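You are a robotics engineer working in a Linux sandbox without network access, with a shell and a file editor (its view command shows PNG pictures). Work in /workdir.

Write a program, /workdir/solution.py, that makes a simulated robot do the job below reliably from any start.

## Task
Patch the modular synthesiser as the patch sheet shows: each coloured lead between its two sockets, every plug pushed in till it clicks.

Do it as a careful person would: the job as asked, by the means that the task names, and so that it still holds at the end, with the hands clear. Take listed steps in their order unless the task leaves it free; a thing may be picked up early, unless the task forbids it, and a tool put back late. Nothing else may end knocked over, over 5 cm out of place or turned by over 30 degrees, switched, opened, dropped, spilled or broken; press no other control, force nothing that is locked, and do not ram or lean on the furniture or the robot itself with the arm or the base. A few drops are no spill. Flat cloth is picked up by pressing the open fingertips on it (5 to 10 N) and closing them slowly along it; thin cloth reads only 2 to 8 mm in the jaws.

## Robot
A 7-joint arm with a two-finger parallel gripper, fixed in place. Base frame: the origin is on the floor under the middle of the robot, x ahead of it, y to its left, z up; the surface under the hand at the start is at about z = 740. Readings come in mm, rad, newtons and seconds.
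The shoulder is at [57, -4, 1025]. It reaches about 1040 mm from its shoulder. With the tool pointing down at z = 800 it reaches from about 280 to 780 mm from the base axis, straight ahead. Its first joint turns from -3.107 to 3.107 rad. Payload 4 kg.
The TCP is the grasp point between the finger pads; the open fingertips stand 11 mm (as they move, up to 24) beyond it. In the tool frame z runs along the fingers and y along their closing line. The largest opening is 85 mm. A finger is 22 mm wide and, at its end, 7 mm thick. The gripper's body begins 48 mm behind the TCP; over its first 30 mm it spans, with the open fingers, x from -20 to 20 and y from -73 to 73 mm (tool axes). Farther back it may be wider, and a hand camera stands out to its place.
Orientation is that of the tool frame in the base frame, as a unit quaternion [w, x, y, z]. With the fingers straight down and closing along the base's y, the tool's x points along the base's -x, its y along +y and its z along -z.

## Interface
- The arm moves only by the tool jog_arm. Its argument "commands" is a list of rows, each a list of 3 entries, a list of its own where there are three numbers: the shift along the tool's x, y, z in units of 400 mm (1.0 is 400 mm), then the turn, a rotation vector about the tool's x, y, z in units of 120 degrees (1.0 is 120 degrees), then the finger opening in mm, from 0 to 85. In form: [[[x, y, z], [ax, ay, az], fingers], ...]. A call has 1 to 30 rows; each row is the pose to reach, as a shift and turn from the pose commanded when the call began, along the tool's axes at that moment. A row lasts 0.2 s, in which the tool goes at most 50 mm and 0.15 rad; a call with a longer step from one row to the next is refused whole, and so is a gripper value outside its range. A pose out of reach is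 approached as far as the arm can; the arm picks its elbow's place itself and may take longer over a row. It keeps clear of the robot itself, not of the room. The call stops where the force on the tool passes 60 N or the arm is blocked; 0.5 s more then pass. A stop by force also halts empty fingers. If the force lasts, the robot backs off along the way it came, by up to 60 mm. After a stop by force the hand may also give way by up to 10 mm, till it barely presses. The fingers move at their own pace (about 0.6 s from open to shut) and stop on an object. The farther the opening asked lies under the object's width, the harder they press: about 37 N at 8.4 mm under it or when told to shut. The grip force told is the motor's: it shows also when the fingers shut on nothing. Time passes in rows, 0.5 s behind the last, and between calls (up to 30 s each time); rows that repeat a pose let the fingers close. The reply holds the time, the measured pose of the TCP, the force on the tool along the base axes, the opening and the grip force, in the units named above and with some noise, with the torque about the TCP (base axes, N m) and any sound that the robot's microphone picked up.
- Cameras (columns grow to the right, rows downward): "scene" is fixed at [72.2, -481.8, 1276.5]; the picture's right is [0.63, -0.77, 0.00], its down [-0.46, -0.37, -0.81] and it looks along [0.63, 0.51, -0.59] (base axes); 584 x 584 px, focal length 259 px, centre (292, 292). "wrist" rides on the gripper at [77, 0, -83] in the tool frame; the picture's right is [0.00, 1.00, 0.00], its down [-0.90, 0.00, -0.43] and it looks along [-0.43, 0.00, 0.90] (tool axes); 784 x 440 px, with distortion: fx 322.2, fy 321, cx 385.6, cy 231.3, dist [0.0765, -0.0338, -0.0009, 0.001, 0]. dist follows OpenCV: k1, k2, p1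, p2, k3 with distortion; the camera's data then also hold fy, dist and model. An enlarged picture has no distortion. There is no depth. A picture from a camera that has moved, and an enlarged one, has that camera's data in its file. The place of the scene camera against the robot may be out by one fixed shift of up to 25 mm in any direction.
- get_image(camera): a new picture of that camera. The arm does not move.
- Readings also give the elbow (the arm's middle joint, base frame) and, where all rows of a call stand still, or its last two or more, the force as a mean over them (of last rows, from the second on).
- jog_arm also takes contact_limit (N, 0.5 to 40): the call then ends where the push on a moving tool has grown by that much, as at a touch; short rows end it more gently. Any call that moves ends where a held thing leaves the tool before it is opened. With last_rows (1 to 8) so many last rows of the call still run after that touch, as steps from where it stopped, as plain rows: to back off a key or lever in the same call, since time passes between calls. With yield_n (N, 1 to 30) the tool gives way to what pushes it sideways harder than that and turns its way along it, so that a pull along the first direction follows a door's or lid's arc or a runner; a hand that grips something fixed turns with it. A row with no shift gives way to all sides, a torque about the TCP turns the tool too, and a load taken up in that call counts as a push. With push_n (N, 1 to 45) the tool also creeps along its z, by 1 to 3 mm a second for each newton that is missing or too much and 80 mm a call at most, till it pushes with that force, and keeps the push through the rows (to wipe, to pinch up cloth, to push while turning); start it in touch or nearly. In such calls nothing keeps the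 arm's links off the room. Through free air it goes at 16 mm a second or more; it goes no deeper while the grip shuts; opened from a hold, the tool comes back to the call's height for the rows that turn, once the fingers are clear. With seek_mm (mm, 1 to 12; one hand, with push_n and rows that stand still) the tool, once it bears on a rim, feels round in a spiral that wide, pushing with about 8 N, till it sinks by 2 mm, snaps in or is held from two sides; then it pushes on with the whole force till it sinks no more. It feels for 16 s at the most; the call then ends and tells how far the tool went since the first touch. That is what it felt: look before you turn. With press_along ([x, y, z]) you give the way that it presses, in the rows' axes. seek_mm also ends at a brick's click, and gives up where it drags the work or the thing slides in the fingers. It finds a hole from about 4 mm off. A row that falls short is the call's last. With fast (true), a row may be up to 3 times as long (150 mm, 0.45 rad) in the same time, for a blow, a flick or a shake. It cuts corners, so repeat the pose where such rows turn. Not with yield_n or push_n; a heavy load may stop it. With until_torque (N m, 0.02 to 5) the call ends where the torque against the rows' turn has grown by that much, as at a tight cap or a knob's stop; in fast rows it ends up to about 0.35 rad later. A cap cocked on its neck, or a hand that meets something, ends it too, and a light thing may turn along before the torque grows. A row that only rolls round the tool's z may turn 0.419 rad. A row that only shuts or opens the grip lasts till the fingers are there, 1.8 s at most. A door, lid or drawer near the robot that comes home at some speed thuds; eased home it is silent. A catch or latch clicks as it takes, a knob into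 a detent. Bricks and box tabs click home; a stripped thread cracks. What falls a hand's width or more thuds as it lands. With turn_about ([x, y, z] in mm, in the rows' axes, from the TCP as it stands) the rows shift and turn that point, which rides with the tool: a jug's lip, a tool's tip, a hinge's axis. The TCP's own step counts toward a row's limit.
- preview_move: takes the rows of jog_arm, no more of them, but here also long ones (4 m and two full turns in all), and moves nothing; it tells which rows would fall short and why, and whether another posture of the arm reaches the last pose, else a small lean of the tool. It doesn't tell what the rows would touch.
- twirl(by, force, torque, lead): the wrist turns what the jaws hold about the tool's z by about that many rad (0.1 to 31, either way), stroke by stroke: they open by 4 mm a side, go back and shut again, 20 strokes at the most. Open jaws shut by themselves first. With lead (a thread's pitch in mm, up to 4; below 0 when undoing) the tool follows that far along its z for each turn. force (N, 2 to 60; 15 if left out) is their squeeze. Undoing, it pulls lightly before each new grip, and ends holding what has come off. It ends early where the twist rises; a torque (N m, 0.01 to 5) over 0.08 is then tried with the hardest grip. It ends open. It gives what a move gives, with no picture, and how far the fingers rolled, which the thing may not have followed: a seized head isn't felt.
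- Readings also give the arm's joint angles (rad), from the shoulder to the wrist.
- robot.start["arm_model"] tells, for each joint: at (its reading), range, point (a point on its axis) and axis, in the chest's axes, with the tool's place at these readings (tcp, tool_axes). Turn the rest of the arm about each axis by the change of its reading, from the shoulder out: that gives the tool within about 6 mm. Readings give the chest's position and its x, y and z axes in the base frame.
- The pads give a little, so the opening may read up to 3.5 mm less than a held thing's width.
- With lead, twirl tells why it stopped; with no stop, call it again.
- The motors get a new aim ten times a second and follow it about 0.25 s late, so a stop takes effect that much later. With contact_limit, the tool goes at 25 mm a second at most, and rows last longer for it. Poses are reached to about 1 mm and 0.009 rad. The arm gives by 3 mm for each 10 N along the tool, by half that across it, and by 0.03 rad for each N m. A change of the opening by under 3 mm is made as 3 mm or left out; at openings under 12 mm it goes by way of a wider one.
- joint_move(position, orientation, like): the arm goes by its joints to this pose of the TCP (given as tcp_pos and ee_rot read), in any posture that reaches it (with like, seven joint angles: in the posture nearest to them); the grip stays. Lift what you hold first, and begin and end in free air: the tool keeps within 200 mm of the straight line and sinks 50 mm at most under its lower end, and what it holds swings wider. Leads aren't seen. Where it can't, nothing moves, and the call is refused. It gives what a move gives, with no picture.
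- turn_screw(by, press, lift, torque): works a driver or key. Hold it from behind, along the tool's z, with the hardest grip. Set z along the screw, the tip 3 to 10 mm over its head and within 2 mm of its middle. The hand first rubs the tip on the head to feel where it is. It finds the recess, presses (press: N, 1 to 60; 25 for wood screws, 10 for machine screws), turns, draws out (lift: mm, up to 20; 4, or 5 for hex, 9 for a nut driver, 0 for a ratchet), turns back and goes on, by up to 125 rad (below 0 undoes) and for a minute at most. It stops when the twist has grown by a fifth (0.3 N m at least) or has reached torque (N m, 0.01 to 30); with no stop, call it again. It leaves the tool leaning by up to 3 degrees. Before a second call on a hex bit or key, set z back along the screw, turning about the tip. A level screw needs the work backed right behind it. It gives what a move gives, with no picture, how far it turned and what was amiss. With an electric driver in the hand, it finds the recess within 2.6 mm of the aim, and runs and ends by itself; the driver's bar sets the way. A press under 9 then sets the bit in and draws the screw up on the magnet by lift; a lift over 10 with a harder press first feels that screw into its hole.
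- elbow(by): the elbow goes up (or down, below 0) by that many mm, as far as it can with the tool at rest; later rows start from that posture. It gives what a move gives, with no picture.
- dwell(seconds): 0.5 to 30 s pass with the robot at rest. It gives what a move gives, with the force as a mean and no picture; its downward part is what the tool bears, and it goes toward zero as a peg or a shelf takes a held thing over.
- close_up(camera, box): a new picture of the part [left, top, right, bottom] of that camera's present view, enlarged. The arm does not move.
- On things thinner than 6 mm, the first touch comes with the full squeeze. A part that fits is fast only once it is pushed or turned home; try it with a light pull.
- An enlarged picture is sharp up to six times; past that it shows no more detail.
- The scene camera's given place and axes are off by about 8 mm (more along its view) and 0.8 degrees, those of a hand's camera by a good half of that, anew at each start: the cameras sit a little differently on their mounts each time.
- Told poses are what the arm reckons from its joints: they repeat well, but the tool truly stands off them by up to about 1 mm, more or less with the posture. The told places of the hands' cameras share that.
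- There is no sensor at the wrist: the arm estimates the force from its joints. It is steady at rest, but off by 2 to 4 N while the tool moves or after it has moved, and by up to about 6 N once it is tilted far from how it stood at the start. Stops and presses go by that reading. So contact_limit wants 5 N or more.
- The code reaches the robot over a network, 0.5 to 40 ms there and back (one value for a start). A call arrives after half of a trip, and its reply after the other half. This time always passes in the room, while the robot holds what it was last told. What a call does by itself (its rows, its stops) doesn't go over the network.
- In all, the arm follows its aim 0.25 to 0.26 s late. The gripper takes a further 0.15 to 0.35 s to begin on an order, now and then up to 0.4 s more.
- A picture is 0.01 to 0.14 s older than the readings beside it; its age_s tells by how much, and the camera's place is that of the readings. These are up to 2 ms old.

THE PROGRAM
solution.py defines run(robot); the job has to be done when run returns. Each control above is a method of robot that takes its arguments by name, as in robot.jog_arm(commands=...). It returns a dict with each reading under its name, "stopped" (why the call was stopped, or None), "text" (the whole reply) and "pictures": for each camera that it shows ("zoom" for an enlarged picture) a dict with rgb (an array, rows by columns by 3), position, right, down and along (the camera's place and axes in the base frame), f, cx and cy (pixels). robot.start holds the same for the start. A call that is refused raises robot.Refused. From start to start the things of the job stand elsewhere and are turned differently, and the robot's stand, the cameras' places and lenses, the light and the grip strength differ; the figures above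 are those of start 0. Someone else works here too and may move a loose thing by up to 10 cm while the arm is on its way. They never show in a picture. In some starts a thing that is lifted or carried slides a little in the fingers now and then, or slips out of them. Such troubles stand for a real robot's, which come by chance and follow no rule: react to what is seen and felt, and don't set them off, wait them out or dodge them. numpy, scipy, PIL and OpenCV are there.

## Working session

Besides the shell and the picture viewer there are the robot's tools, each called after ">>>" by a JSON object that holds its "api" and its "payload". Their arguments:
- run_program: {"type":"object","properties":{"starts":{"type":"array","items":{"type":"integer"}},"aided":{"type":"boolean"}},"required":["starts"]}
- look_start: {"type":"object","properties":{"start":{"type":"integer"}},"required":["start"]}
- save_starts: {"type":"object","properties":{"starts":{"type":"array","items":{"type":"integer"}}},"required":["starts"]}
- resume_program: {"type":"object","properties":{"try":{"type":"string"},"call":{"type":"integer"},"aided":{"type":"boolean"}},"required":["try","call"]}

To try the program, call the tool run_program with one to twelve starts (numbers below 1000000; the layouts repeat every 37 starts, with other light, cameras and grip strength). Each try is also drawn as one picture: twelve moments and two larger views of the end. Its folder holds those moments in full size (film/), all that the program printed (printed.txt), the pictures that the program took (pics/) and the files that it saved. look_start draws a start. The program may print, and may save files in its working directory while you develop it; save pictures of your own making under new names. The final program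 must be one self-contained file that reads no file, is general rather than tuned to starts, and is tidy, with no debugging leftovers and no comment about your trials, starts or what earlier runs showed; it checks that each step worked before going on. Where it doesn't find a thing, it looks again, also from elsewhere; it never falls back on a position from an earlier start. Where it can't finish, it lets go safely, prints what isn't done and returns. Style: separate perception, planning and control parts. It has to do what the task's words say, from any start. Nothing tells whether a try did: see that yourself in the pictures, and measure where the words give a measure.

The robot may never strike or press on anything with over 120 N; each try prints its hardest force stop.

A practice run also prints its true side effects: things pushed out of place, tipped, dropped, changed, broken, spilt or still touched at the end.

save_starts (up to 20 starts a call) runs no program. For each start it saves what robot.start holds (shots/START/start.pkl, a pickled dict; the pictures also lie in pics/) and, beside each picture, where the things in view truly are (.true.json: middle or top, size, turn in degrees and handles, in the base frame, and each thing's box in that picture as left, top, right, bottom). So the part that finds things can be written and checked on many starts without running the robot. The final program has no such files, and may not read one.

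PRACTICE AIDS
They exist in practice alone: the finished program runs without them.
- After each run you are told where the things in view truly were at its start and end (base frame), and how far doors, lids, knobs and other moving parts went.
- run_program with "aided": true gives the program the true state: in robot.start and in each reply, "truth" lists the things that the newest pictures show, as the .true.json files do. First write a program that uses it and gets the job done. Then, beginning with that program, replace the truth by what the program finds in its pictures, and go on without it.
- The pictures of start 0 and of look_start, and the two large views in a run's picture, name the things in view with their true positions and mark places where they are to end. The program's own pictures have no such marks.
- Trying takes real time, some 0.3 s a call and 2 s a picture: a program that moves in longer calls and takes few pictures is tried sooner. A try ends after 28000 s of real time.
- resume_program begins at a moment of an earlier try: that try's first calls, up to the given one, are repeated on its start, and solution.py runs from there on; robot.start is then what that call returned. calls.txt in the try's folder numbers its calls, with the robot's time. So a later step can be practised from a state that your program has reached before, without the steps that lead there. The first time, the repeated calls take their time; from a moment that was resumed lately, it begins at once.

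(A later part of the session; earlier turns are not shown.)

>>> {"api": "run_program", "payload": {"starts": [1,2,7,13,14,24], "aided": true}}

```text
start 1: the program ran to its end; ended at 15 s after 13 calls; force stops 0; side effects: none; picture: runs/007_start1/film.png
truly, at the start (base frame, mm): red synthesiser lead middle [529.0, 269.0, 743.0]; red synthesiser plug middle [409.0, 271.0, 747.0], turned -80.0 degrees; red synthesiser plug middle [417.0, 226.0, 747.0], turned -80.0 degrees; yellow synthesiser lead middle [100.0, 750.0, 743.0]; yellow synthesiser plug middle [-35.0, 739.0, 747.0], turned -76.0 degrees; yellow synthesiser plug middle [-24.0, 695.0, 747.0], turned -76.0 degrees; blue synthesiser lead middle [240.0, 495.0, 743.0]; blue synthesiser plug middle [253.0, 375.0, 747.0], turned 17.0 degrees; blue synthesiser plug middle [296.0, 388.0, 747.0], turned 17.0 degrees; green synthesiser lead middle [196.0, 636.0, 743.0]; green synthesiser plug middle [115.0, 546.0, 747.0], turned -31.0 degrees; green synthesiser plug middle [155.0, 523.0, 747.0], turned -31.0 degrees; purple synthesiser lead middle [809.0, 224.0, 743.0]; purple synthesiser plug middle [694.0, 187.0, 747.0], turned -61.0 degrees; purple synthesiser plug middle [716.0, 147.0, 747.0], turned -61.0 degrees
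truly, at the end (base frame, mm): red synthesiser lead middle [529.0, 269.0, 743.0]; red synthesiser plug middle [409.0, 271.0, 747.0], turned -80.0 degrees; red synthesiser plug middle [417.0, 226.0, 747.0], turned -80.0 degrees; yellow synthesiser lead middle [100.0, 750.0, 743.0]; yellow synthesiser plug middle [-35.0, 739.0, 747.0], turned -76.0 degrees; yellow synthesiser plug middle [-24.0, 695.0, 747.0], turned -76.0 degrees; blue synthesiser lead middle [240.0, 495.0, 743.0]; blue synthesiser plug middle [253.0, 375.0, 747.0], turned 17.0 degrees; blue synthesiser plug middle [296.0, 388.0, 747.0], turned 17.0 degrees; green synthesiser lead middle [196.0, 636.0, 743.0]; green synthesiser plug middle [115.0, 546.0, 747.0], turned -31.0 degrees; green synthesiser plug middle [155.0, 523.0, 747.0], turned -31.0 degrees; purple synthesiser lead middle [809.0, 224.0, 743.0]; purple synthesiser plug middle [694.0, 187.0, 747.0], turned -61.0 degrees; purple synthesiser plug middle [716.0, 147.0, 747.0], turned -61.0 degrees; modular synthesiser middle [405.0, 504.0, 804.0], turned -47.0 degrees
0 0 [  77.  598. 1024.] [ 1.248  0.777 -0.766  0.953  0.559  1.508  2.468] [-0.    0.01 -0.01 -0.01  0.01  0.01 -0.  ]
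0 0 [184. 514. 991.] [ 1.361  0.595 -0.379  1.354  0.656  1.356  1.222] [-0.01 -0.   -0.01  0.    0.   -0.   -0.  ]
0 0 [ 257.  367. 1055.] [ 0.274  0.323 -1.131  1.656  0.421  1.227  2.398] [-0.31  0.12 -0.48 -0.01  0.2   0.06 -0.19]
0 0 [ 312.  453. 1161.] [ 0.415  0.182 -1.037  1.616  0.749  0.993  2.11 ] [-0.01 -0.   -0.    0.   -0.   -0.01  0.  ]
0 0 [362. 288. 991.] [-0.487  0.759 -1.733  2.011  0.892  0.946  2.848] [ 0.03  0.12 -0.11 -0.    0.15  0.13 -0.16]
0 0 [ 483.  159. 1024.] [-0.403  0.627 -1.316  1.552  0.668  1.372  2.4  ] [-0.  0. -0.  0.  0. -0. -0.]
Synth(origin=array([360.46685599, 462.22240167, 797.20668309]), azimuth=np.float64(42.49245228330483)) 69 [-4.7710e-01 -2.7867e+00 -2.4031e+00 -1.9000e-03 -2.4000e-03 -4.0000e-04]
Synth(origin=array([360.51886079, 462.31548465, 797.97446674]), azimuth=np.float64(42.526940343907874)) 113 [-5.2810e-01 -2.2596e+00 -2.9371e+00 -1.7000e-03 -2.2000e-03 -3.0000e-04]
Synth(origin=array([360.51973338, 462.31486868, 797.97464916]), azimuth=np.float64(42.5272233457396)) 113 [-5.2550e-01 -2.2587e+00 -2.9382e+00 -1.7000e-03 -2.2000e-03 -3.0000e-04]
13.602104187011719

start 2: the program ran to its end; ended at 16 s after 13 calls; force stops 0; side effects: none; picture: runs/007_start2/film.png
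truly, at the start (base frame, mm): red synthesiser lead middle [621.0, 270.0, 743.0]; red synthesiser plug middle [525.0, 198.0, 747.0], turned -42.0 degrees; red synthesiser plug middle [559.0, 167.0, 747.0], turned -42.0 degrees; yellow synthesiser lead middle [153.0, 770.0, 745.0]; yellow synthesiser plug middle [23.0, 694.0, 747.0], turned -54.0 degrees; yellow synthesiser plug middle [88.0, 676.0, 747.0], turned -66.0 degrees; blue synthesiser lead middle [286.0, 508.0, 743.0]; blue synthesiser plug middle [283.0, 387.0, 747.0], turned 10.0 degrees; blue synthesiser plug middle [328.0, 395.0, 747.0], turned 10.0 degrees; green synthesiser lead middle [157.0, 698.0, 743.0]; green synthesiser plug middle [74.0, 611.0, 747.0], turned -36.0 degrees; green synthesiser plug middle [112.0, 586.0, 747.0], turned -32.0 degrees; purple synthesiser lead middle [740.0, 219.0, 743.0]; purple synthesiser plug middle [699.0, 106.0, 747.0], turned -9.0 degrees; purple synthesiser plug middle [744.0, 99.0, 747.0], turned -9.0 degrees; modular synthesiser middle [487.0, 500.0, 804.0], turned -52.0 degrees
truly, at the end (base frame, mm): red synthesiser lead middle [621.0, 270.0, 743.0]; red synthesiser plug middle [525.0, 198.0, 747.0], turned -42.0 degrees; red synthesiser plug middle [559.0, 167.0, 747.0], turned -42.0 degrees; yellow synthesiser lead middle [153.0, 770.0, 745.0]; yellow synthesiser plug middle [23.0, 694.0, 747.0], turned -54.0 degrees; yellow synthesiser plug middle [88.0, 676.0, 747.0], turned -66.0 degrees; blue synthesiser lead middle [286.0, 508.0, 743.0]; blue synthesiser plug middle [283.0, 387.0, 747.0], turned 10.0 degrees; blue synthesiser plug middle [328.0, 395.0, 747.0], turned 10.0 degrees; green synthesiser lead middle [157.0, 698.0, 743.0];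 green synthesiser plug middle [74.0, 611.0, 747.0], turned -36.0 degrees; green synthesiser plug middle [112.0, 586.0, 747.0], turned -32.0 degrees; purple synthesiser lead middle [740.0, 219.0, 743.0]; purple synthesiser plug middle [699.0, 106.0, 747.0], turned -9.0 degrees; purple synthesiser plug middle [744.0, 99.0, 747.0], turned -9.0 degrees; modular synthesiser middle [487.0, 500.0, 804.0], turned -52.0 degrees
0 0 [ 167.  615. 1031.] [ 1.333  0.757 -0.206  0.803  0.173  1.513  2.754] [-0.    0.01 -0.01 -0.01  0.01  0.01 -0.01]
0 0 [267. 523. 998.] [1.541 0.613 0.211 1.255 0.328 1.262 1.546] [-0.01 -0.   -0.01  0.   -0.   -0.   -0.  ]
0 0 [ 328.  370. 1062.] [ 0.723  0.253 -0.337  1.545  0.161  1.196  2.714] [-0.26  0.02 -0.34 -0.01  0.1   0.01 -0.09]
0 0 [ 389.  451. 1167.] [ 0.88   0.183 -0.302  1.501  0.531  0.93   2.344] [-0.01  0.01 -0.01 -0.01 -0.    0.01  0.  ]
0 0 [426. 282. 998.] [-0.482  0.675 -1.515  1.876  0.737  0.859  3.065] [-0.01 -0.04  0.05  0.   -0.07 -0.05  0.06]
0 0 [ 536.  144. 1031.] [-0.332  0.653 -1.175  1.386  0.658  1.414  2.459] [-0.04  0.04 -0.11  0.01  0.08  0.03 -0.06]
Synth(origin=array([438.89280043, 462.56933607, 797.43283764]), azimuth=np.float64(37.53052723818391)) 69 [-7.1410e-01 -1.7512e+00  4.4834e+00  5.3000e-03  1.2100e-02 -1.0000e-04]
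Synth(origin=array([438.97275827, 462.646423  , 798.00753278]), azimuth=np.float64(37.548682066126034)) 153 [-0.8315 -1.0409  4.1054  0.0063  0.0123  0.    ]
Synth(origin=array([438.96549449, 462.65292362, 798.03104397]), azimuth=np.float64(37.54832820161947)) 154 [-0.8373 -1.0324  4.0864  0.0063  0.0124  0.    ]
14.137595653533936

start 7: the program ran to its end; ended at 16 s after 13 calls; force stops 0; side effects: none; picture: runs/007_start7/film.png
truly, at the start (base frame, mm): red synthesiser lead middle [535.0, 324.0, 743.0]; red synthesiser plug middle [440.0, 251.0, 747.0], turned -42.0 degrees; red synthesiser plug middle [474.0, 221.0, 747.0], turned -42.0 degrees; yellow synthesiser lead middle [299.0, 782.0, 743.0]; yellow synthesiser plug middle [164.0, 775.0, 747.0], turned -77.0 degrees; yellow synthesiser plug middle [174.0, 730.0, 747.0], turned -76.0 degrees; blue synthesiser lead middle [247.0, 402.0, 743.0]; blue synthesiser plug middle [343.0, 328.0, 747.0], turned 63.0 degrees; blue synthesiser plug middle [363.0, 369.0, 747.0], turned 63.0 degrees; green synthesiser lead middle [231.0, 688.0, 743.0]; green synthesiser plug middle [130.0, 623.0, 747.0], turned -46.0 degrees; green synthesiser plug middle [162.0, 590.0, 747.0], turned -46.0 degrees; purple synthesiser lead middle [835.0, 208.0, 743.0]; purple synthesiser plug middle [718.0, 180.0, 747.0], turned -66.0 degrees; purple synthesiser plug middle [737.0, 138.0, 747.0], turned -66.0 degrees
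truly, at the end (base frame, mm): red synthesiser lead middle [535.0, 324.0, 743.0]; red synthesiser plug middle [440.0, 251.0, 747.0], turned -42.0 degrees; red synthesiser plug middle [474.0, 221.0, 747.0], turned -42.0 degrees; yellow synthesiser lead middle [299.0, 782.0, 743.0]; yellow synthesiser plug middle [164.0, 775.0, 747.0], turned -77.0 degrees; yellow synthesiser plug middle [174.0, 730.0, 747.0], turned -76.0 degrees; blue synthesiser lead middle [247.0, 402.0, 743.0]; blue synthesiser plug middle [343.0, 328.0, 747.0], turned 63.0 degrees; blue synthesiser plug middle [363.0, 369.0, 747.0], turned 63.0 degrees; green synthesiser lead middle [231.0, 688.0, 743.0]; green synthesiser plug middle [130.0, 623.0, 747.0], turned -46.0 degrees; green synthesiser plug middle [162.0, 590.0, 747.0], turned -46.0 degrees; purple synthesiser lead middle [835.0, 208.0, 743.0]; purple synthesiser plug middle [718.0, 180.0, 747.0], turned -66.0 degrees; purple synthesiser plug middle [737.0, 138.0, 747.0], turned -66.0 degrees; modular synthesiser middle [498.0, 500.0, 804.0], turned -42.0 degrees
0 0 [ 157.  559. 1024.] [ 1.101  0.654 -0.618  1.115  0.394  1.395  2.752] [ 0. -0.  0. -0. -0.  0.  0.]
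0 0 [272. 485. 992.] [ 1.265  0.499 -0.213  1.485  0.59   1.155  1.494] [-0.02  0.   -0.02  0.    0.01  0.   -0.01]
0 0 [ 357.  345. 1055.] [ 0.105  0.419 -1.105  1.557  0.452  1.239  2.702] [-0.41  0.16 -0.65 -0.01  0.3   0.07 -0.28]
0 0 [ 404.  435. 1161.] [ 0.141  0.248 -1.066  1.573  0.618  0.853  2.492] [-0.01  0.   -0.    0.   -0.   -0.    0.01]
0 0 [468. 275. 992.] [-0.407  1.108 -1.833  1.735  1.103  1.293  3.061] [-0.04 -0.09  0.1   0.   -0.09 -0.11  0.06]
0 0 [ 600.  157. 1024.] [-0.253  0.941 -1.445  1.138  0.997  1.656  2.553] [-0.   -0.    0.01  0.01 -0.01 -0.01 -0.  ]
Synth(origin=array([457.78794006, 454.58666302, 797.84430867]), azimuth=np.float64(48.24464010891786)) 66 [ 1.7094  4.4832  1.3365 -0.0055  0.0045 -0.0107]
Synth(origin=array([457.81569621, 454.62585173, 798.17887201]), azimuth=np.float64(48.2628010049323)) 146 [ 1.3968  4.6041  1.1674 -0.0057  0.0054 -0.0104]
Synth(origin=array([457.81780386, 454.6246157 , 798.17780498]), azimuth=np.float64(48.26265969601699)) 146 [ 1.3973  4.6058  1.1683 -0.0057  0.0054 -0.0104]
13.698338270187378

start 13: the program ran to its end; ended at 17 s after 13 calls; force stops 0; side effects: none; picture: runs/007_start13/film.png
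truly, at the start (base frame, mm): red synthesiser lead middle [473.0, -317.0, 743.0]; red synthesiser plug middle [353.0, -306.0, 747.0], turned -84.0 degrees; red synthesiser plug middle [358.0, -352.0, 747.0], turned -84.0 degrees; yellow synthesiser lead middle [530.0, 324.0, 743.0]; yellow synthesiser plug middle [414.0, 394.0, 747.0], turned -112.0 degrees; yellow synthesiser plug middle [397.0, 352.0, 747.0], turned -112.0 degrees; blue synthesiser lead middle [356.0, -56.0, 743.0]; blue synthesiser plug middle [287.0, -155.0, 747.0], turned -24.0 degrees; blue synthesiser plug middle [329.0, -173.0, 747.0], turned -24.0 degrees; green synthesiser lead middle [455.0, 157.0, 743.0]; green synthesiser plug middle [347.0, 210.0, 747.0], turned -105.0 degrees; green synthesiser plug middle [335.0, 165.0, 747.0], turned -105.0 degrees; purple synthesiser lead middle [517.0, -472.0, 743.0]; purple synthesiser plug middle [398.0, -454.0, 747.0], turned -88.0 degrees; purple synthesiser plug middle [399.0, -500.0, 747.0], turned -88.0 degrees; modular synthesiser middle [529.0, -55.0, 804.0], turned -99.0 degrees
truly, at the end (base frame, mm): red synthesiser lead middle [473.0, -317.0, 743.0]; red synthesiser plug middle [353.0, -306.0, 747.0], turned -84.0 degrees; red synthesiser plug middle [358.0, -352.0, 747.0], turned -84.0 degrees; yellow synthesiser lead middle [530.0, 324.0, 743.0]; yellow synthesiser plug middle [414.0, 394.0, 747.0], turned -112.0 degrees; yellow synthesiser plug middle [397.0, 352.0, 747.0], turned -112.0 degrees; blue synthesiser lead middle [356.0, -56.0, 743.0]; blue synthesiser plug middle [287.0, -155.0, 747.0], turned -24.0 degrees; blue synthesiser plug middle [329.0, -173.0, 747.0], turned -24.0 degrees; green synthesiser lead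 middle [455.0, 157.0, 743.0]; green synthesiser plug middle [347.0, 210.0, 747.0], turned -105.0 degrees; green synthesiser plug middle [335.0, 165.0, 747.0], turned -105.0 degrees; purple synthesiser lead middle [517.0, -472.0, 743.0]; purple synthesiser plug middle [398.0, -454.0, 747.0], turned -88.0 degrees; purple synthesiser plug middle [399.0, -500.0, 747.0], turned -88.0 degrees; modular synthesiser middle [529.0, -55.0, 804.0], turned -99.0 degrees
0 0 [ 390.  267. 1030.] [ 1.606  0.456  1.335  1.663 -0.456  1.3   -3.06 ] [-0.02 -0.04 -0.08 -0.    0.05 -0.03 -0.06]
10 -10 [ 400.   89. 1019.] [ 1.396  1.079  2.225  1.95  -0.862  1.641 -3.06 ] [ 0.05 -0.06 -0.05  0.01  0.03 -0.08 -0.06]
0 0 [ 323.  -19. 1062.] [ 1.506  0.625  2.398  2.039 -0.534  1.473 -2.299] [ 0. -0. -0. -0.  0. -0. -0.]
0 0 [ 425.   -7. 1167.] [ 1.604  0.773  2.594  1.976 -0.867  1.33  -2.367] [ 0.  0. -0. -0.  0.  0. -0.]
0 0 [ 328. -150.  998.] [ 1.576  0.072  2.648  2.199 -0.564  1.028 -1.393] [-0.03 -0.01 -0.03  0.   -0.01 -0.    0.01]
0 0 [ 304. -325. 1030.] [ 1.641 -0.218  2.531  1.712  0.115  1.171 -2.953] [-0.01 -0.   -0.01 -0.    0.    0.   -0.01]
Synth(origin=array([467.41894997, -45.61202245, 797.5421905 ]), azimuth=np.float64(-8.86153986333658)) 67 [-4.4624e+00  7.8630e-01  3.7616e+00  4.1000e-03 -4.7000e-03  2.8000e-03]
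Synth(origin=array([467.47294494, -45.77178441, 798.13296687]), azimuth=np.float64(-8.858129958935816)) 139 [-4.6845e+00  1.0921e+00  3.3392e+00  4.1000e-03 -4.4000e-03  3.2000e-03]
Synth(origin=array([467.47296226, -45.77400475, 798.13462972]), azimuth=np.float64(-8.857817061495862)) 139 [-4.6885e+00  1.0893e+00  3.3386e+00  4.1000e-03 -4.4000e-03  3.2000e-03]
15.129875659942627

start 14: the program ran to its end; ended at 19 s after 15 calls; force stops 0; side effects: none; picture: runs/007_start14/film.png
truly, at the start (base frame, mm): red synthesiser lead middle [432.0, 294.0, 743.0]; red synthesiser plug middle [337.0, 221.0, 747.0], turned -41.0 degrees; red synthesiser plug middle [372.0, 191.0, 747.0], turned -41.0 degrees; yellow synthesiser lead middle [40.0, 786.0, 743.0]; yellow synthesiser plug middle [-86.0, 736.0, 747.0], turned -59.0 degrees; yellow synthesiser plug middle [-62.0, 697.0, 747.0], turned -59.0 degrees; blue synthesiser lead middle [156.0, 403.0, 743.0]; blue synthesiser plug middle [247.0, 324.0, 747.0], turned 60.0 degrees; blue synthesiser plug middle [270.0, 363.0, 747.0], turned 60.0 degrees; green synthesiser lead middle [202.0, 710.0, 743.0]; green synthesiser plug middle [83.0, 690.0, 747.0], turned -70.0 degrees; green synthesiser plug middle [99.0, 647.0, 747.0], turned -70.0 degrees; purple synthesiser lead middle [634.0, 294.0, 743.0]; purple synthesiser plug middle [591.0, 181.0, 747.0], turned -10.0 degrees; purple synthesiser plug middle [636.0, 173.0, 747.0], turned -10.0 degrees; modular synthesiser middle [330.0, 484.0, 804.0], turned -43.0 degrees
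truly, at the end (base frame, mm): red synthesiser lead middle [432.0, 294.0, 743.0]; red synthesiser plug middle [337.0, 221.0, 747.0], turned -41.0 degrees; red synthesiser plug middle [372.0, 191.0, 747.0], turned -41.0 degrees; yellow synthesiser lead middle [40.0, 786.0, 743.0]; yellow synthesiser plug middle [-86.0, 736.0, 747.0], turned -59.0 degrees; yellow synthesiser plug middle [-62.0, 697.0, 747.0], turned -59.0 degrees; blue synthesiser lead middle [156.0, 403.0, 743.0]; blue synthesiser plug middle [247.0, 324.0, 747.0], turned 60.0 degrees; blue synthesiser plug middle [270.0, 363.0, 747.0], turned 60.0 degrees; green synthesiser lead middle [202.0, 710.0, 743.0]; green synthesiser plug middle [83.0, 690.0, 747.0], turned -70.0 degrees; green synthesiser plug middle [99.0, 647.0, 747.0], turned -70.0 degrees; purple synthesiser lead middle [634.0, 294.0, 743.0]; purple synthesiser plug middle [591.0, 181.0, 747.0], turned -10.0 degrees; purple synthesiser plug middle [636.0, 173.0, 747.0], turned -10.0 degrees; modular synthesiser middle [330.0, 484.0, 804.0], turned -43.0 degrees
0 0 [ 444.  254. 1102.] [ 0.281  0.319 -0.457  1.333  0.171  1.433  2.786] [-0.01 -0.   -0.01  0.   -0.   -0.01  0.  ]
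0 0 [  -9.  548. 1017.] [ 1.34   0.649 -0.737  1.192  0.48   1.386  2.368] [-0. -0. -0.  0. -0.  0.  0.]
0 0 [105. 472. 985.] [ 1.541  0.496 -0.321  1.534  0.602  1.299  1.122] [ 0.01 -0.    0.01  0.   -0.01 -0.01  0.  ]
0 0 [ 189.  331. 1049.] [ 0.367  0.061 -0.93   1.829  0.143  1.126  2.62 ] [-0.49  0.03 -0.52 -0.01  0.05  0.01 -0.03]
0 0 [ 237.  421. 1154.] [ 0.407 -0.042 -0.997  1.761  0.497  0.899  2.244] [ 0.03  0.01  0.02 -0.    0.01  0.01 -0.01]
0 0 [299. 260. 985.] [ 2.339 -0.583  1.255  2.234  0.634  0.745  3.063] [-0.02  0.04  0.02  0.   -0.05 -0.04  0.06]
0 0 [ 430.  141. 1017.] [ 2.464 -0.504  1.662  1.787  0.571  1.267  2.498] [-0.04 -0.11 -0.16  0.    0.12  0.07 -0.14]
Synth(origin=array([286.69747689, 441.23712815, 796.89690258]), azimuth=np.float64(46.82806387240729)) 65 [ 5.4335e+00  2.0644e+00 -8.2260e+00 -1.0000e-02 -1.5000e-03  3.0000e-03]
Synth(origin=array([286.80732115, 441.0848341 , 796.53217672]), azimuth=np.float64(46.79142611164343)) 148 [ 5.4030e+00  1.6308e+00 -7.7733e+00 -1.0300e-02 -1.7000e-03  3.7000e-03]
Synth(origin=array([286.808313  , 441.08396517, 796.53083082]), azimuth=np.float64(46.791461569509245)) 148 [ 5.4038e+00  1.6319e+00 -7.7714e+00 -1.0300e-02 -1.7000e-03  3.7000e-03]
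18.076109647750854

start 24: the program ran to its end; ended at 15 s after 13 calls; force stops 0; side effects: none; picture: runs/007_start24/film.png
truly, at the start (base frame, mm): red synthesiser lead middle [532.0, -141.0, 743.0]; red synthesiser plug middle [413.0, -158.0, 747.0], turned -71.0 degrees; red synthesiser plug middle [429.0, -202.0, 747.0], turned -71.0 degrees; yellow synthesiser lead middle [438.0, 522.0, 743.0]; yellow synthesiser plug middle [319.0, 585.0, 747.0], turned -108.0 degrees; yellow synthesiser plug middle [304.0, 542.0, 747.0], turned -108.0 degrees; blue synthesiser lead middle [245.0, 87.0, 742.0]; blue synthesiser plug middle [277.0, -30.0, 747.0], turned 27.0 degrees; blue synthesiser plug middle [318.0, -9.0, 747.0], turned 27.0 degrees; green synthesiser lead middle [521.0, 437.0, 743.0]; green synthesiser plug middle [408.0, 479.0, 747.0], turned -99.0 degrees; green synthesiser plug middle [401.0, 433.0, 747.0], turned -99.0 degrees; purple synthesiser lead middle [550.0, -372.0, 743.0]; purple synthesiser plug middle [448.0, -307.0, 747.0], turned -112.0 degrees; purple synthesiser plug middle [431.0, -350.0, 747.0], turned -112.0 degrees; modular synthesiser middle [504.0, 128.0, 804.0], turned -80.0 degrees
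truly, at the end (base frame, mm): red synthesiser lead middle [532.0, -141.0, 743.0]; red synthesiser plug middle [413.0, -158.0, 747.0], turned -71.0 degrees; red synthesiser plug middle [429.0, -202.0, 747.0], turned -71.0 degrees; yellow synthesiser lead middle [438.0, 522.0, 743.0]; yellow synthesiser plug middle [319.0, 585.0, 747.0], turned -108.0 degrees; yellow synthesiser plug middle [304.0, 542.0, 747.0], turned -108.0 degrees; blue synthesiser lead middle [245.0, 87.0, 742.0]; blue synthesiser plug middle [277.0, -30.0, 747.0], turned 27.0 degrees; blue synthesiser plug middle [318.0, -9.0, 747.0], turned 27.0 degrees; green synthesiser lead middle [521.0, 437.0, 743.0]; green synthesiser plug middle [408.0, 479.0, 747.0], turned -99.0 degrees; green synthesiser plug middle [401.0, 433.0, 747.0], turned -99.0 degrees; purple synthesiser lead middle [550.0, -372.0, 743.0]; purple synthesiser plug middle [448.0, -307.0, 747.0], turned -112.0 degrees; purple synthesiser plug middle [431.0, -350.0, 747.0], turned -112.0 degrees; modular synthesiser middle [504.0, 128.0, 804.0], turned -80.0 degrees
0 0 [ 273.  381. 1023.] [ 0.768  0.304 -0.426  1.609  0.185  1.183  2.524] [-0.01  0.   -0.02  0.    0.01 -0.   -0.01]
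0 0 [320. 252. 990.] [ 0.963  0.234 -0.204  1.892  0.522  1.169  1.129] [-0.02  0.01 -0.02 -0.    0.    0.   -0.  ]
0 0 [ 304.   89. 1054.] [ 1.147 -0.311  0.541  2.065  0.241  1.196  2.635] [ 0.45 -0.06  0.31  0.01  0.13  0.03 -0.18]
0 0 [ 396.  133. 1159.] [ 1.019 -0.339  0.204  1.984  0.606  1.005  2.225] [-0.01  0.   -0.   -0.   -0.   -0.    0.  ]
0 0 [350. -34. 990.] [ 1.576 -1.091  0.888  2.265  0.864  1.283  2.909] [ 0.08 -0.08 -0.05 -0.    0.05  0.1  -0.1 ]
0 0 [ 385. -207. 1023.] [ 1.553 -0.834  1.286  1.806  0.855  1.55   2.454] [ 0.02 -0.05 -0.04  0.    0.04  0.05 -0.05]
Synth(origin=array([442.5670322 , 117.31990852, 797.38211088]), azimuth=np.float64(10.482067521384566)) 69 [-2.2130e-01 -2.1050e+00 -5.0565e+00 -3.2000e-03  6.6000e-03 -9.0000e-04]
Synth(origin=array([442.63614175, 117.29994368, 798.07532736]), azimuth=np.float64(10.480609278042945)) 152 [-3.0340e-01 -1.6846e+00 -5.5542e+00 -3.2000e-03  6.8000e-03 -6.0000e-04]
Synth(origin=array([442.6354944 , 117.30068312, 798.07522002]), azimuth=np.float64(10.480351700412603)) 152 [-3.0100e-01 -1.6794e+00 -5.5543e+00 -3.2000e-03  6.8000e-03 -6.0000e-04]
13.848162412643433
```

View /workdir/dev/o.png

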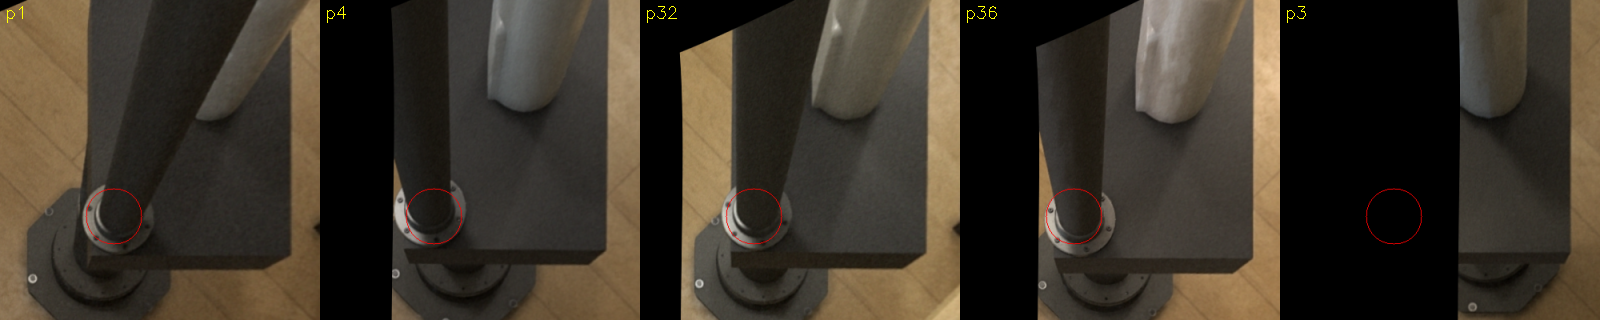

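```bash
cd /workdir; ls; ls dev dev/src; wc -l dev/src/*; cat dev/src/00_head.py dev/src/10_view.py
```

```text
dev
pics
runs
shots
solution.py
start0
dev:
base.py
built.py
cal0.npy
cal0.pkl
ex1.py
ex2.py
ex3.py
ex4.py
exlib.py
geo.py
kin.py
lay.py
lib.py
logwrap.py
m_scene_0.png
m_scene_18.png
m_scene_27.png
m_scene_36.png
m_scene_9.png
m_wrist_0.png
m_wrist_16.png
m_wrist_24.png
m_wrist_32.png
m_wrist_8.png
mont.py
o.png
o2.png
p1.png
p3.png
p32.png
p36.png
p4.png
show.py
src
synths.pkl
t.py

dev/src:
00_head.py
10_view.py
20_panel.py
50_kin.py
70_arm.py
  210 dev/src/00_head.py
  130 dev/src/10_view.py
  132 dev/src/20_panel.py
  161 dev/src/50_kin.py
   75 dev/src/70_arm.py
  708 total
"""Patch a modular synthesiser as its patch sheet shows.

The hand camera is calibrated on the front panel, the sheet is read, and the
leads are fitted one by one.  A lead is lifted by one plug, its free plug is
laid down on a clear part of the desk, and both plugs are then pushed home.

The file has four parts: geometry, perception, planning and control.
Lengths are in mm, forces in N, and angles in degrees unless named otherwise.
"""
import itertools
import math
from dataclasses import dataclass, replace

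import cv2
import numpy as np
from scipy.optimize import least_squares
from scipy.spatial.transform import Rotation

# =============================================================================
# Geometry: the shapes of the things, and frames
# =============================================================================

UP = np.array([0.0, 0.0, 1.0])
NOMINAL_DESK_Z = 740.0

# The front panel, in panel axes: along the socket row, up the slope, outward.
SOCKET_COUNT = 12
SOCKET_PITCH = 36.0
SOCKET_HEIGHT = 57.0
PANEL_SLOPE = 55.0
MODULE_EDGES = (-216.0, -144.0, -72.0, 36.0, 108.0, 216.0)
MODULES = tuple(zip(MODULE_EDGES, MODULE_EDGES[1:]))
RINGS = np.array([[(i - 5.5) * SOCKET_PITCH, 0.0, 0.0] for i in range(SOCKET_COUNT)])
LAMPS = np.array([[(a + b) / 2, 49.8, 1.5] for a, b in MODULES])
SCREWS = np.array([[x, y, 0.6] for a, b in MODULES for x in (a + 5, b - 5) for y in (-28.1, 79.1)])

# The case, measured from the middle of the socket row.
CASE_HALF_WIDTH = 230.0
CASE_FRONT = 23.0
CASE_BACK = 146.0
CASE_HEIGHT = 128.0

# A plug, measured along its axis backward from the shoulder behind the pin.
PIN_LENGTH = 30.0
BODY_FRONT, BODY_BACK, BOOT_END = 6.0, 34.0, 44.0
BODY_RADIUS = 7.0
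BOOT_RADIUS = 3.6
AXIS_HEIGHT = 7.3
GRIP_POINT = 21.0

# The hand, in tool axes.
CAMERA_PLACE = np.array([77.0, 0.0, -83.0])
CAMERA_LEAN = 25.6
FINGER_TIP = 23.5
FINGER_HALF_WIDTH = 11.0
FINGER_THICKNESS = 13.5


def unit(vector):
    return np.asarray(vector, float) / np.linalg.norm(vector)


def heading(azimuth):
    """The level unit vector with that azimuth."""
    angle = math.radians(azimuth)
    return np.array([math.cos(angle), math.sin(angle), 0.0])


def direction(azimuth, pitch):
    """The unit vector with that azimuth that rises by pitch."""
    angle = math.radians(pitch)
    return heading(azimuth) * math.cos(angle) + UP * math.sin(angle)


def azimuth_of(vector):
    return math.degrees(math.atan2(vector[1], vector[0]))


def wrap(angle):
    return (angle + 180.0) % 360.0 - 180.0


def turn_matrix(rotation_vector):
    return cv2.Rodrigues(np.asarray(rotation_vector, float))[0]


def turn_vector(matrix):
    return Rotation.from_matrix(matrix).as_rotvec()


@dataclass(frozen=True)
class Pose:
    """A pose of the tool.

    The hand camera looks toward the azimuth, the fingers tilt from straight
    down toward it, and lean to its left.
    """
    place: np.ndarray
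    azimuth: float
    tilt: float = 0.0
    lean: float = 0.0

    @property
    def axes(self):
        left = heading(self.azimuth + 90)
        fingers = direction(self.azimuth, self.tilt - 90)
        upright = np.column_stack([np.cross(left, fingers), left, fingers])
        return turn_matrix(heading(self.azimuth) * math.radians(self.lean)) @ upright

    @staticmethod
    def from_axes(place, axes):
        back = np.cross(axes[:, 1], UP)
        lean = math.degrees(math.asin(axes[2, 1]))
        tilt = math.degrees(math.asin(np.clip(axes[:, 2] @ unit(back), -1, 1)))
        return Pose(np.asarray(place, float), azimuth_of(back), tilt, lean)

    def shifted(self, shift):
        return replace(self, place=self.place + shift)

    def at_height(self, z):
        return self.shifted(UP * (z - self.place[2]))

    def turned_near(self, azimuth):
        """The same pose, its azimuth written as near as can be to the given one."""
        return replace(self, azimuth=azimuth + wrap(self.azimuth - azimuth))

    def blend(self, other, share):
        mix = lambda a, b: a + (b - a) * share
        return Pose(mix(self.place, other.place), mix(self.azimuth, other.azimuth),
                    mix(self.tilt, other.tilt), mix(self.lean, other.lean))

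    def to_base(self, points):
        return self.place + np.asarray(points) @ self.axes.T

    def to_tool(self, points):
        return (np.asarray(points) - self.place) @ self.axes


@dataclass(frozen=True)
class Synth:
    """Where the synthesiser stands: the middle of its socket row, and the
    azimuth in which one looks at its panel."""
    origin: np.ndarray
    azimuth: float

    @property
    def desk_z(self):
        return self.origin[2] - SOCKET_HEIGHT

    @property
    def panel_axes(self):
        along, slope = heading(self.azimuth - 90), direction(self.azimuth, PANEL_SLOPE)
        return np.column_stack([along, slope, np.cross(along, slope)])

    @property
    def inward(self):
        return -self.panel_axes[:, 2]

    @property
    def desk_axes(self):
        return np.column_stack([heading(self.azimuth - 90), -heading(self.azimuth), UP])

    def on_panel(self, points):
        return self.origin + np.asarray(points) @ self.panel_axes.T

    def socket(self, number):
        return self.on_panel(RINGS[number - 1])

    def on_desk(self, points):
        """Base coordinates of (to the right, in front of the sockets, over the desk)."""
        return self.origin - UP * SOCKET_HEIGHT + np.asarray(points) @ self.desk_axes.T

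    def desk_coordinates(self, points):
        return (np.asarray(points) - self.origin + UP * SOCKET_HEIGHT) @ self.desk_axes

    def case_distance(self, points):
        """How far the points are outside the case (a lower bound near its edges)."""
        right, front, height = np.moveaxis(self.desk_coordinates(points), -1, 0)
        cheek = np.where(np.abs(right) > MODULE_EDGES[-1] - 3, 4.0, 0.0)
        panel = (np.asarray(points) - self.origin) @ self.panel_axes[:, 2] - cheek
        return np.maximum.reduce([np.abs(right) - CASE_HALF_WIDTH, front - CASE_FRONT,
                                  -front - CASE_BACK, height - CASE_HEIGHT, panel])


@dataclass(frozen=True)
class Plug:
    """A plug: the place of its grip point, and the way that its pin points."""
    colour: str
    place: np.ndarray
    axis: np.ndarray

    @property
    def azimuth(self):
        return azimuth_of(self.axis)

    @property
    def pitch(self):
        return math.degrees(math.asin(np.clip(self.axis[2], -1, 1)))

    def point(self, behind_shoulder):
        """Points on the axis, so far behind the shoulder."""
        return self.place + np.multiply.outer(GRIP_POINT - np.asarray(behind_shoulder), self.axis)

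    def in_tool(self, pose):
        return Plug(self.colour, pose.to_tool(self.place), self.axis @ pose.axes)

    def in_base(self, pose):
        return Plug(self.colour, pose.to_base(self.place), pose.axes @ self.axis)


# =============================================================================
# Perception: pictures and colours
# =============================================================================

# Colours as (log red/green, log blue/green), measured from the desk's wood.
LEAD_CHROMA = {"red": (0.88, 0.08), "yellow": (0.07, -1.0), "blue": (-0.55, 0.87),
               "green": (-0.85, -0.30), "purple": (0.40, 0.95)}
GREY_CHROMA = (-0.13, 0.27)
USUAL_WOOD_CHROMA = (0.20, -0.36)


def chroma_of(rgb):
    logs = np.log(rgb.astype(np.float32) + 8)
    return np.stack([logs[..., 0] - logs[..., 1], logs[..., 2] - logs[..., 1]], axis=-1)


def blur(image, sigma):
    return cv2.GaussianBlur(image, (0, 0), sigma)


def disc(radius):
    return cv2.getStructuringElement(cv2.MORPH_ELLIPSE, (2 * radius + 1, 2 * radius + 1))


def peaks(response, radius, floor, most):
    """The (column, row) of the strongest local maxima."""
    rows, columns = np.nonzero((response >= cv2.dilate(response, disc(radius))) & (response > floor))
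    order = np.argsort(-response[rows, columns])[:most]
    return np.column_stack([columns[order], rows[order]])


class Calibration:
    """What is learnt about the hand camera: its mounting error and colour cast."""

    def __init__(self):
        self.mount = np.zeros(6)
        self.wood = np.array(USUAL_WOOD_CHROMA, np.float32)

    def learn_wood(self, views, synth):
        right, front = np.meshgrid(np.arange(-300, 301, 6.0), np.arange(40, 141, 6.0))
        points = synth.on_desk(np.stack([right, front, 0 * right], axis=-1))
        samples = np.vstack([view.sample(view.rgb, points)[view.shows(points)] for view in views])
        samples = samples[samples.mean(axis=1) > 60]
        if len(samples) > 200:
            self.wood = np.median(chroma_of(samples), axis=0)


class View:
    """A picture of the hand camera, with the geometry to measure in it."""

    def __init__(self, picture, calibration):
        self.rgb = np.ascontiguousarray(picture["rgb"])
        self.calibration = calibration
        self.told_place = np.array(picture["position"], float)
        u, _, vt = np.linalg.svd(np.column_stack([picture["right"], picture["down"], picture["along"]]))
        self.told_axes = u @ vt
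        self.focal = np.array([picture["f"], picture.get("fy", picture["f"])], float)
        self.centre = np.array([picture["cx"], picture["cy"]], float)
        self.distortion = np.array(picture.get("dist", np.zeros(5)), float)
        self.size = np.array(self.rgb.shape[1::-1])
        self._colour_maps = {}

    def frame(self, mount=None):
        mount = self.calibration.mount if mount is None else mount
        return self.told_place + self.told_axes @ mount[:3], self.told_axes @ turn_matrix(mount[3:])

    @property
    def place(self):
        return self.frame()[0]

    def project(self, points, mount=None):
        place, axes = self.frame(mount)
        local = (np.asarray(points) - place) @ axes
        depth = np.maximum(local[..., 2], 1e-3)
        x, y = local[..., 0] / depth, local[..., 1] / depth
        k1, k2, p1, p2, k3 = self.distortion
        r2 = np.minimum(x * x + y * y, 2.4)
        radial = 1 + r2 * (k1 + r2 * (k2 + r2 * k3))
        bent = np.stack([x * radial + 2 * p1 * x * y + p2 * (r2 + 2 * x * x),
                         y * radial + 2 * p2 * x * y + p1 * (r2 + 2 * y * y)], axis=-1)
        return np.clip(bent * self.focal + self.centre, -1e4, 1e4)

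    def rays(self, pixels):
        matrix = np.array([[self.focal[0], 0, self.centre[0]], [0, self.focal[1], self.centre[1]], [0, 0, 1]])
        flat = cv2.undistortPoints(np.asarray(pixels, float).reshape(-1, 1, 2), matrix, self.distortion)
        rays = np.column_stack([flat.reshape(-1, 2), np.ones(len(flat))]) @ self.frame()[1].T
        return rays / np.linalg.norm(rays, axis=1, keepdims=True)

    def at_height(self, pixels, z):
        """Where the pixels' rays meet the level z."""
        rays = self.rays(pixels)
        return self.place + rays * ((z - self.place[2]) / np.minimum(rays[:, 2], -1e-3))[:, None]

    def shows(self, points, border=2):
        pixels = self.project(points)
        return np.all((pixels >= border) & (pixels <= self.size - 1 - border), axis=-1)

    def mm_per_pixel(self, point):
        return np.linalg.norm(point - self.place) / self.focal[0]

    def sample(self, image, points):
        """The image's values at a grid of points in space; zero outside the picture."""
        pixels = self.project(points).astype(np.float32)
        return cv2.remap(image, pixels[..., 0], pixels[..., 1], cv2.INTER_LINEAR)

    def _map(self, name, make):
        key = (name, tuple(self.calibration.wood))
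        if key not in self._colour_maps:
            self._colour_maps[key] = make().astype(np.float32)
        return self._colour_maps[key]

    @property
    def grey(self):
        return self._map("grey", lambda: self.rgb.mean(axis=2))

    @property
    def chroma(self):
        return self._map("chroma", lambda: chroma_of(blur(self.rgb.astype(np.float32), 0.6)) - self.calibration.wood)

    def colour(self, name):
        """For each pixel, from 0 to 1, how far it has the colour of that lead."""
        def make():
            plain = np.array(GREY_CHROMA if name in ("blue", "purple") else (0.0, 0.0))
            span = np.array(LEAD_CHROMA[name]) - plain
            offset = (self.chroma - plain) / (span @ span)
            share, aside = offset @ span, np.abs(offset @ (-span[1], span[0]))
            return np.clip((share - 0.15) / 0.6, 0, 1) * np.clip((0.52 * share + 0.05 - aside) / 0.12, 0, 1)
        return self._map(name, make)
```

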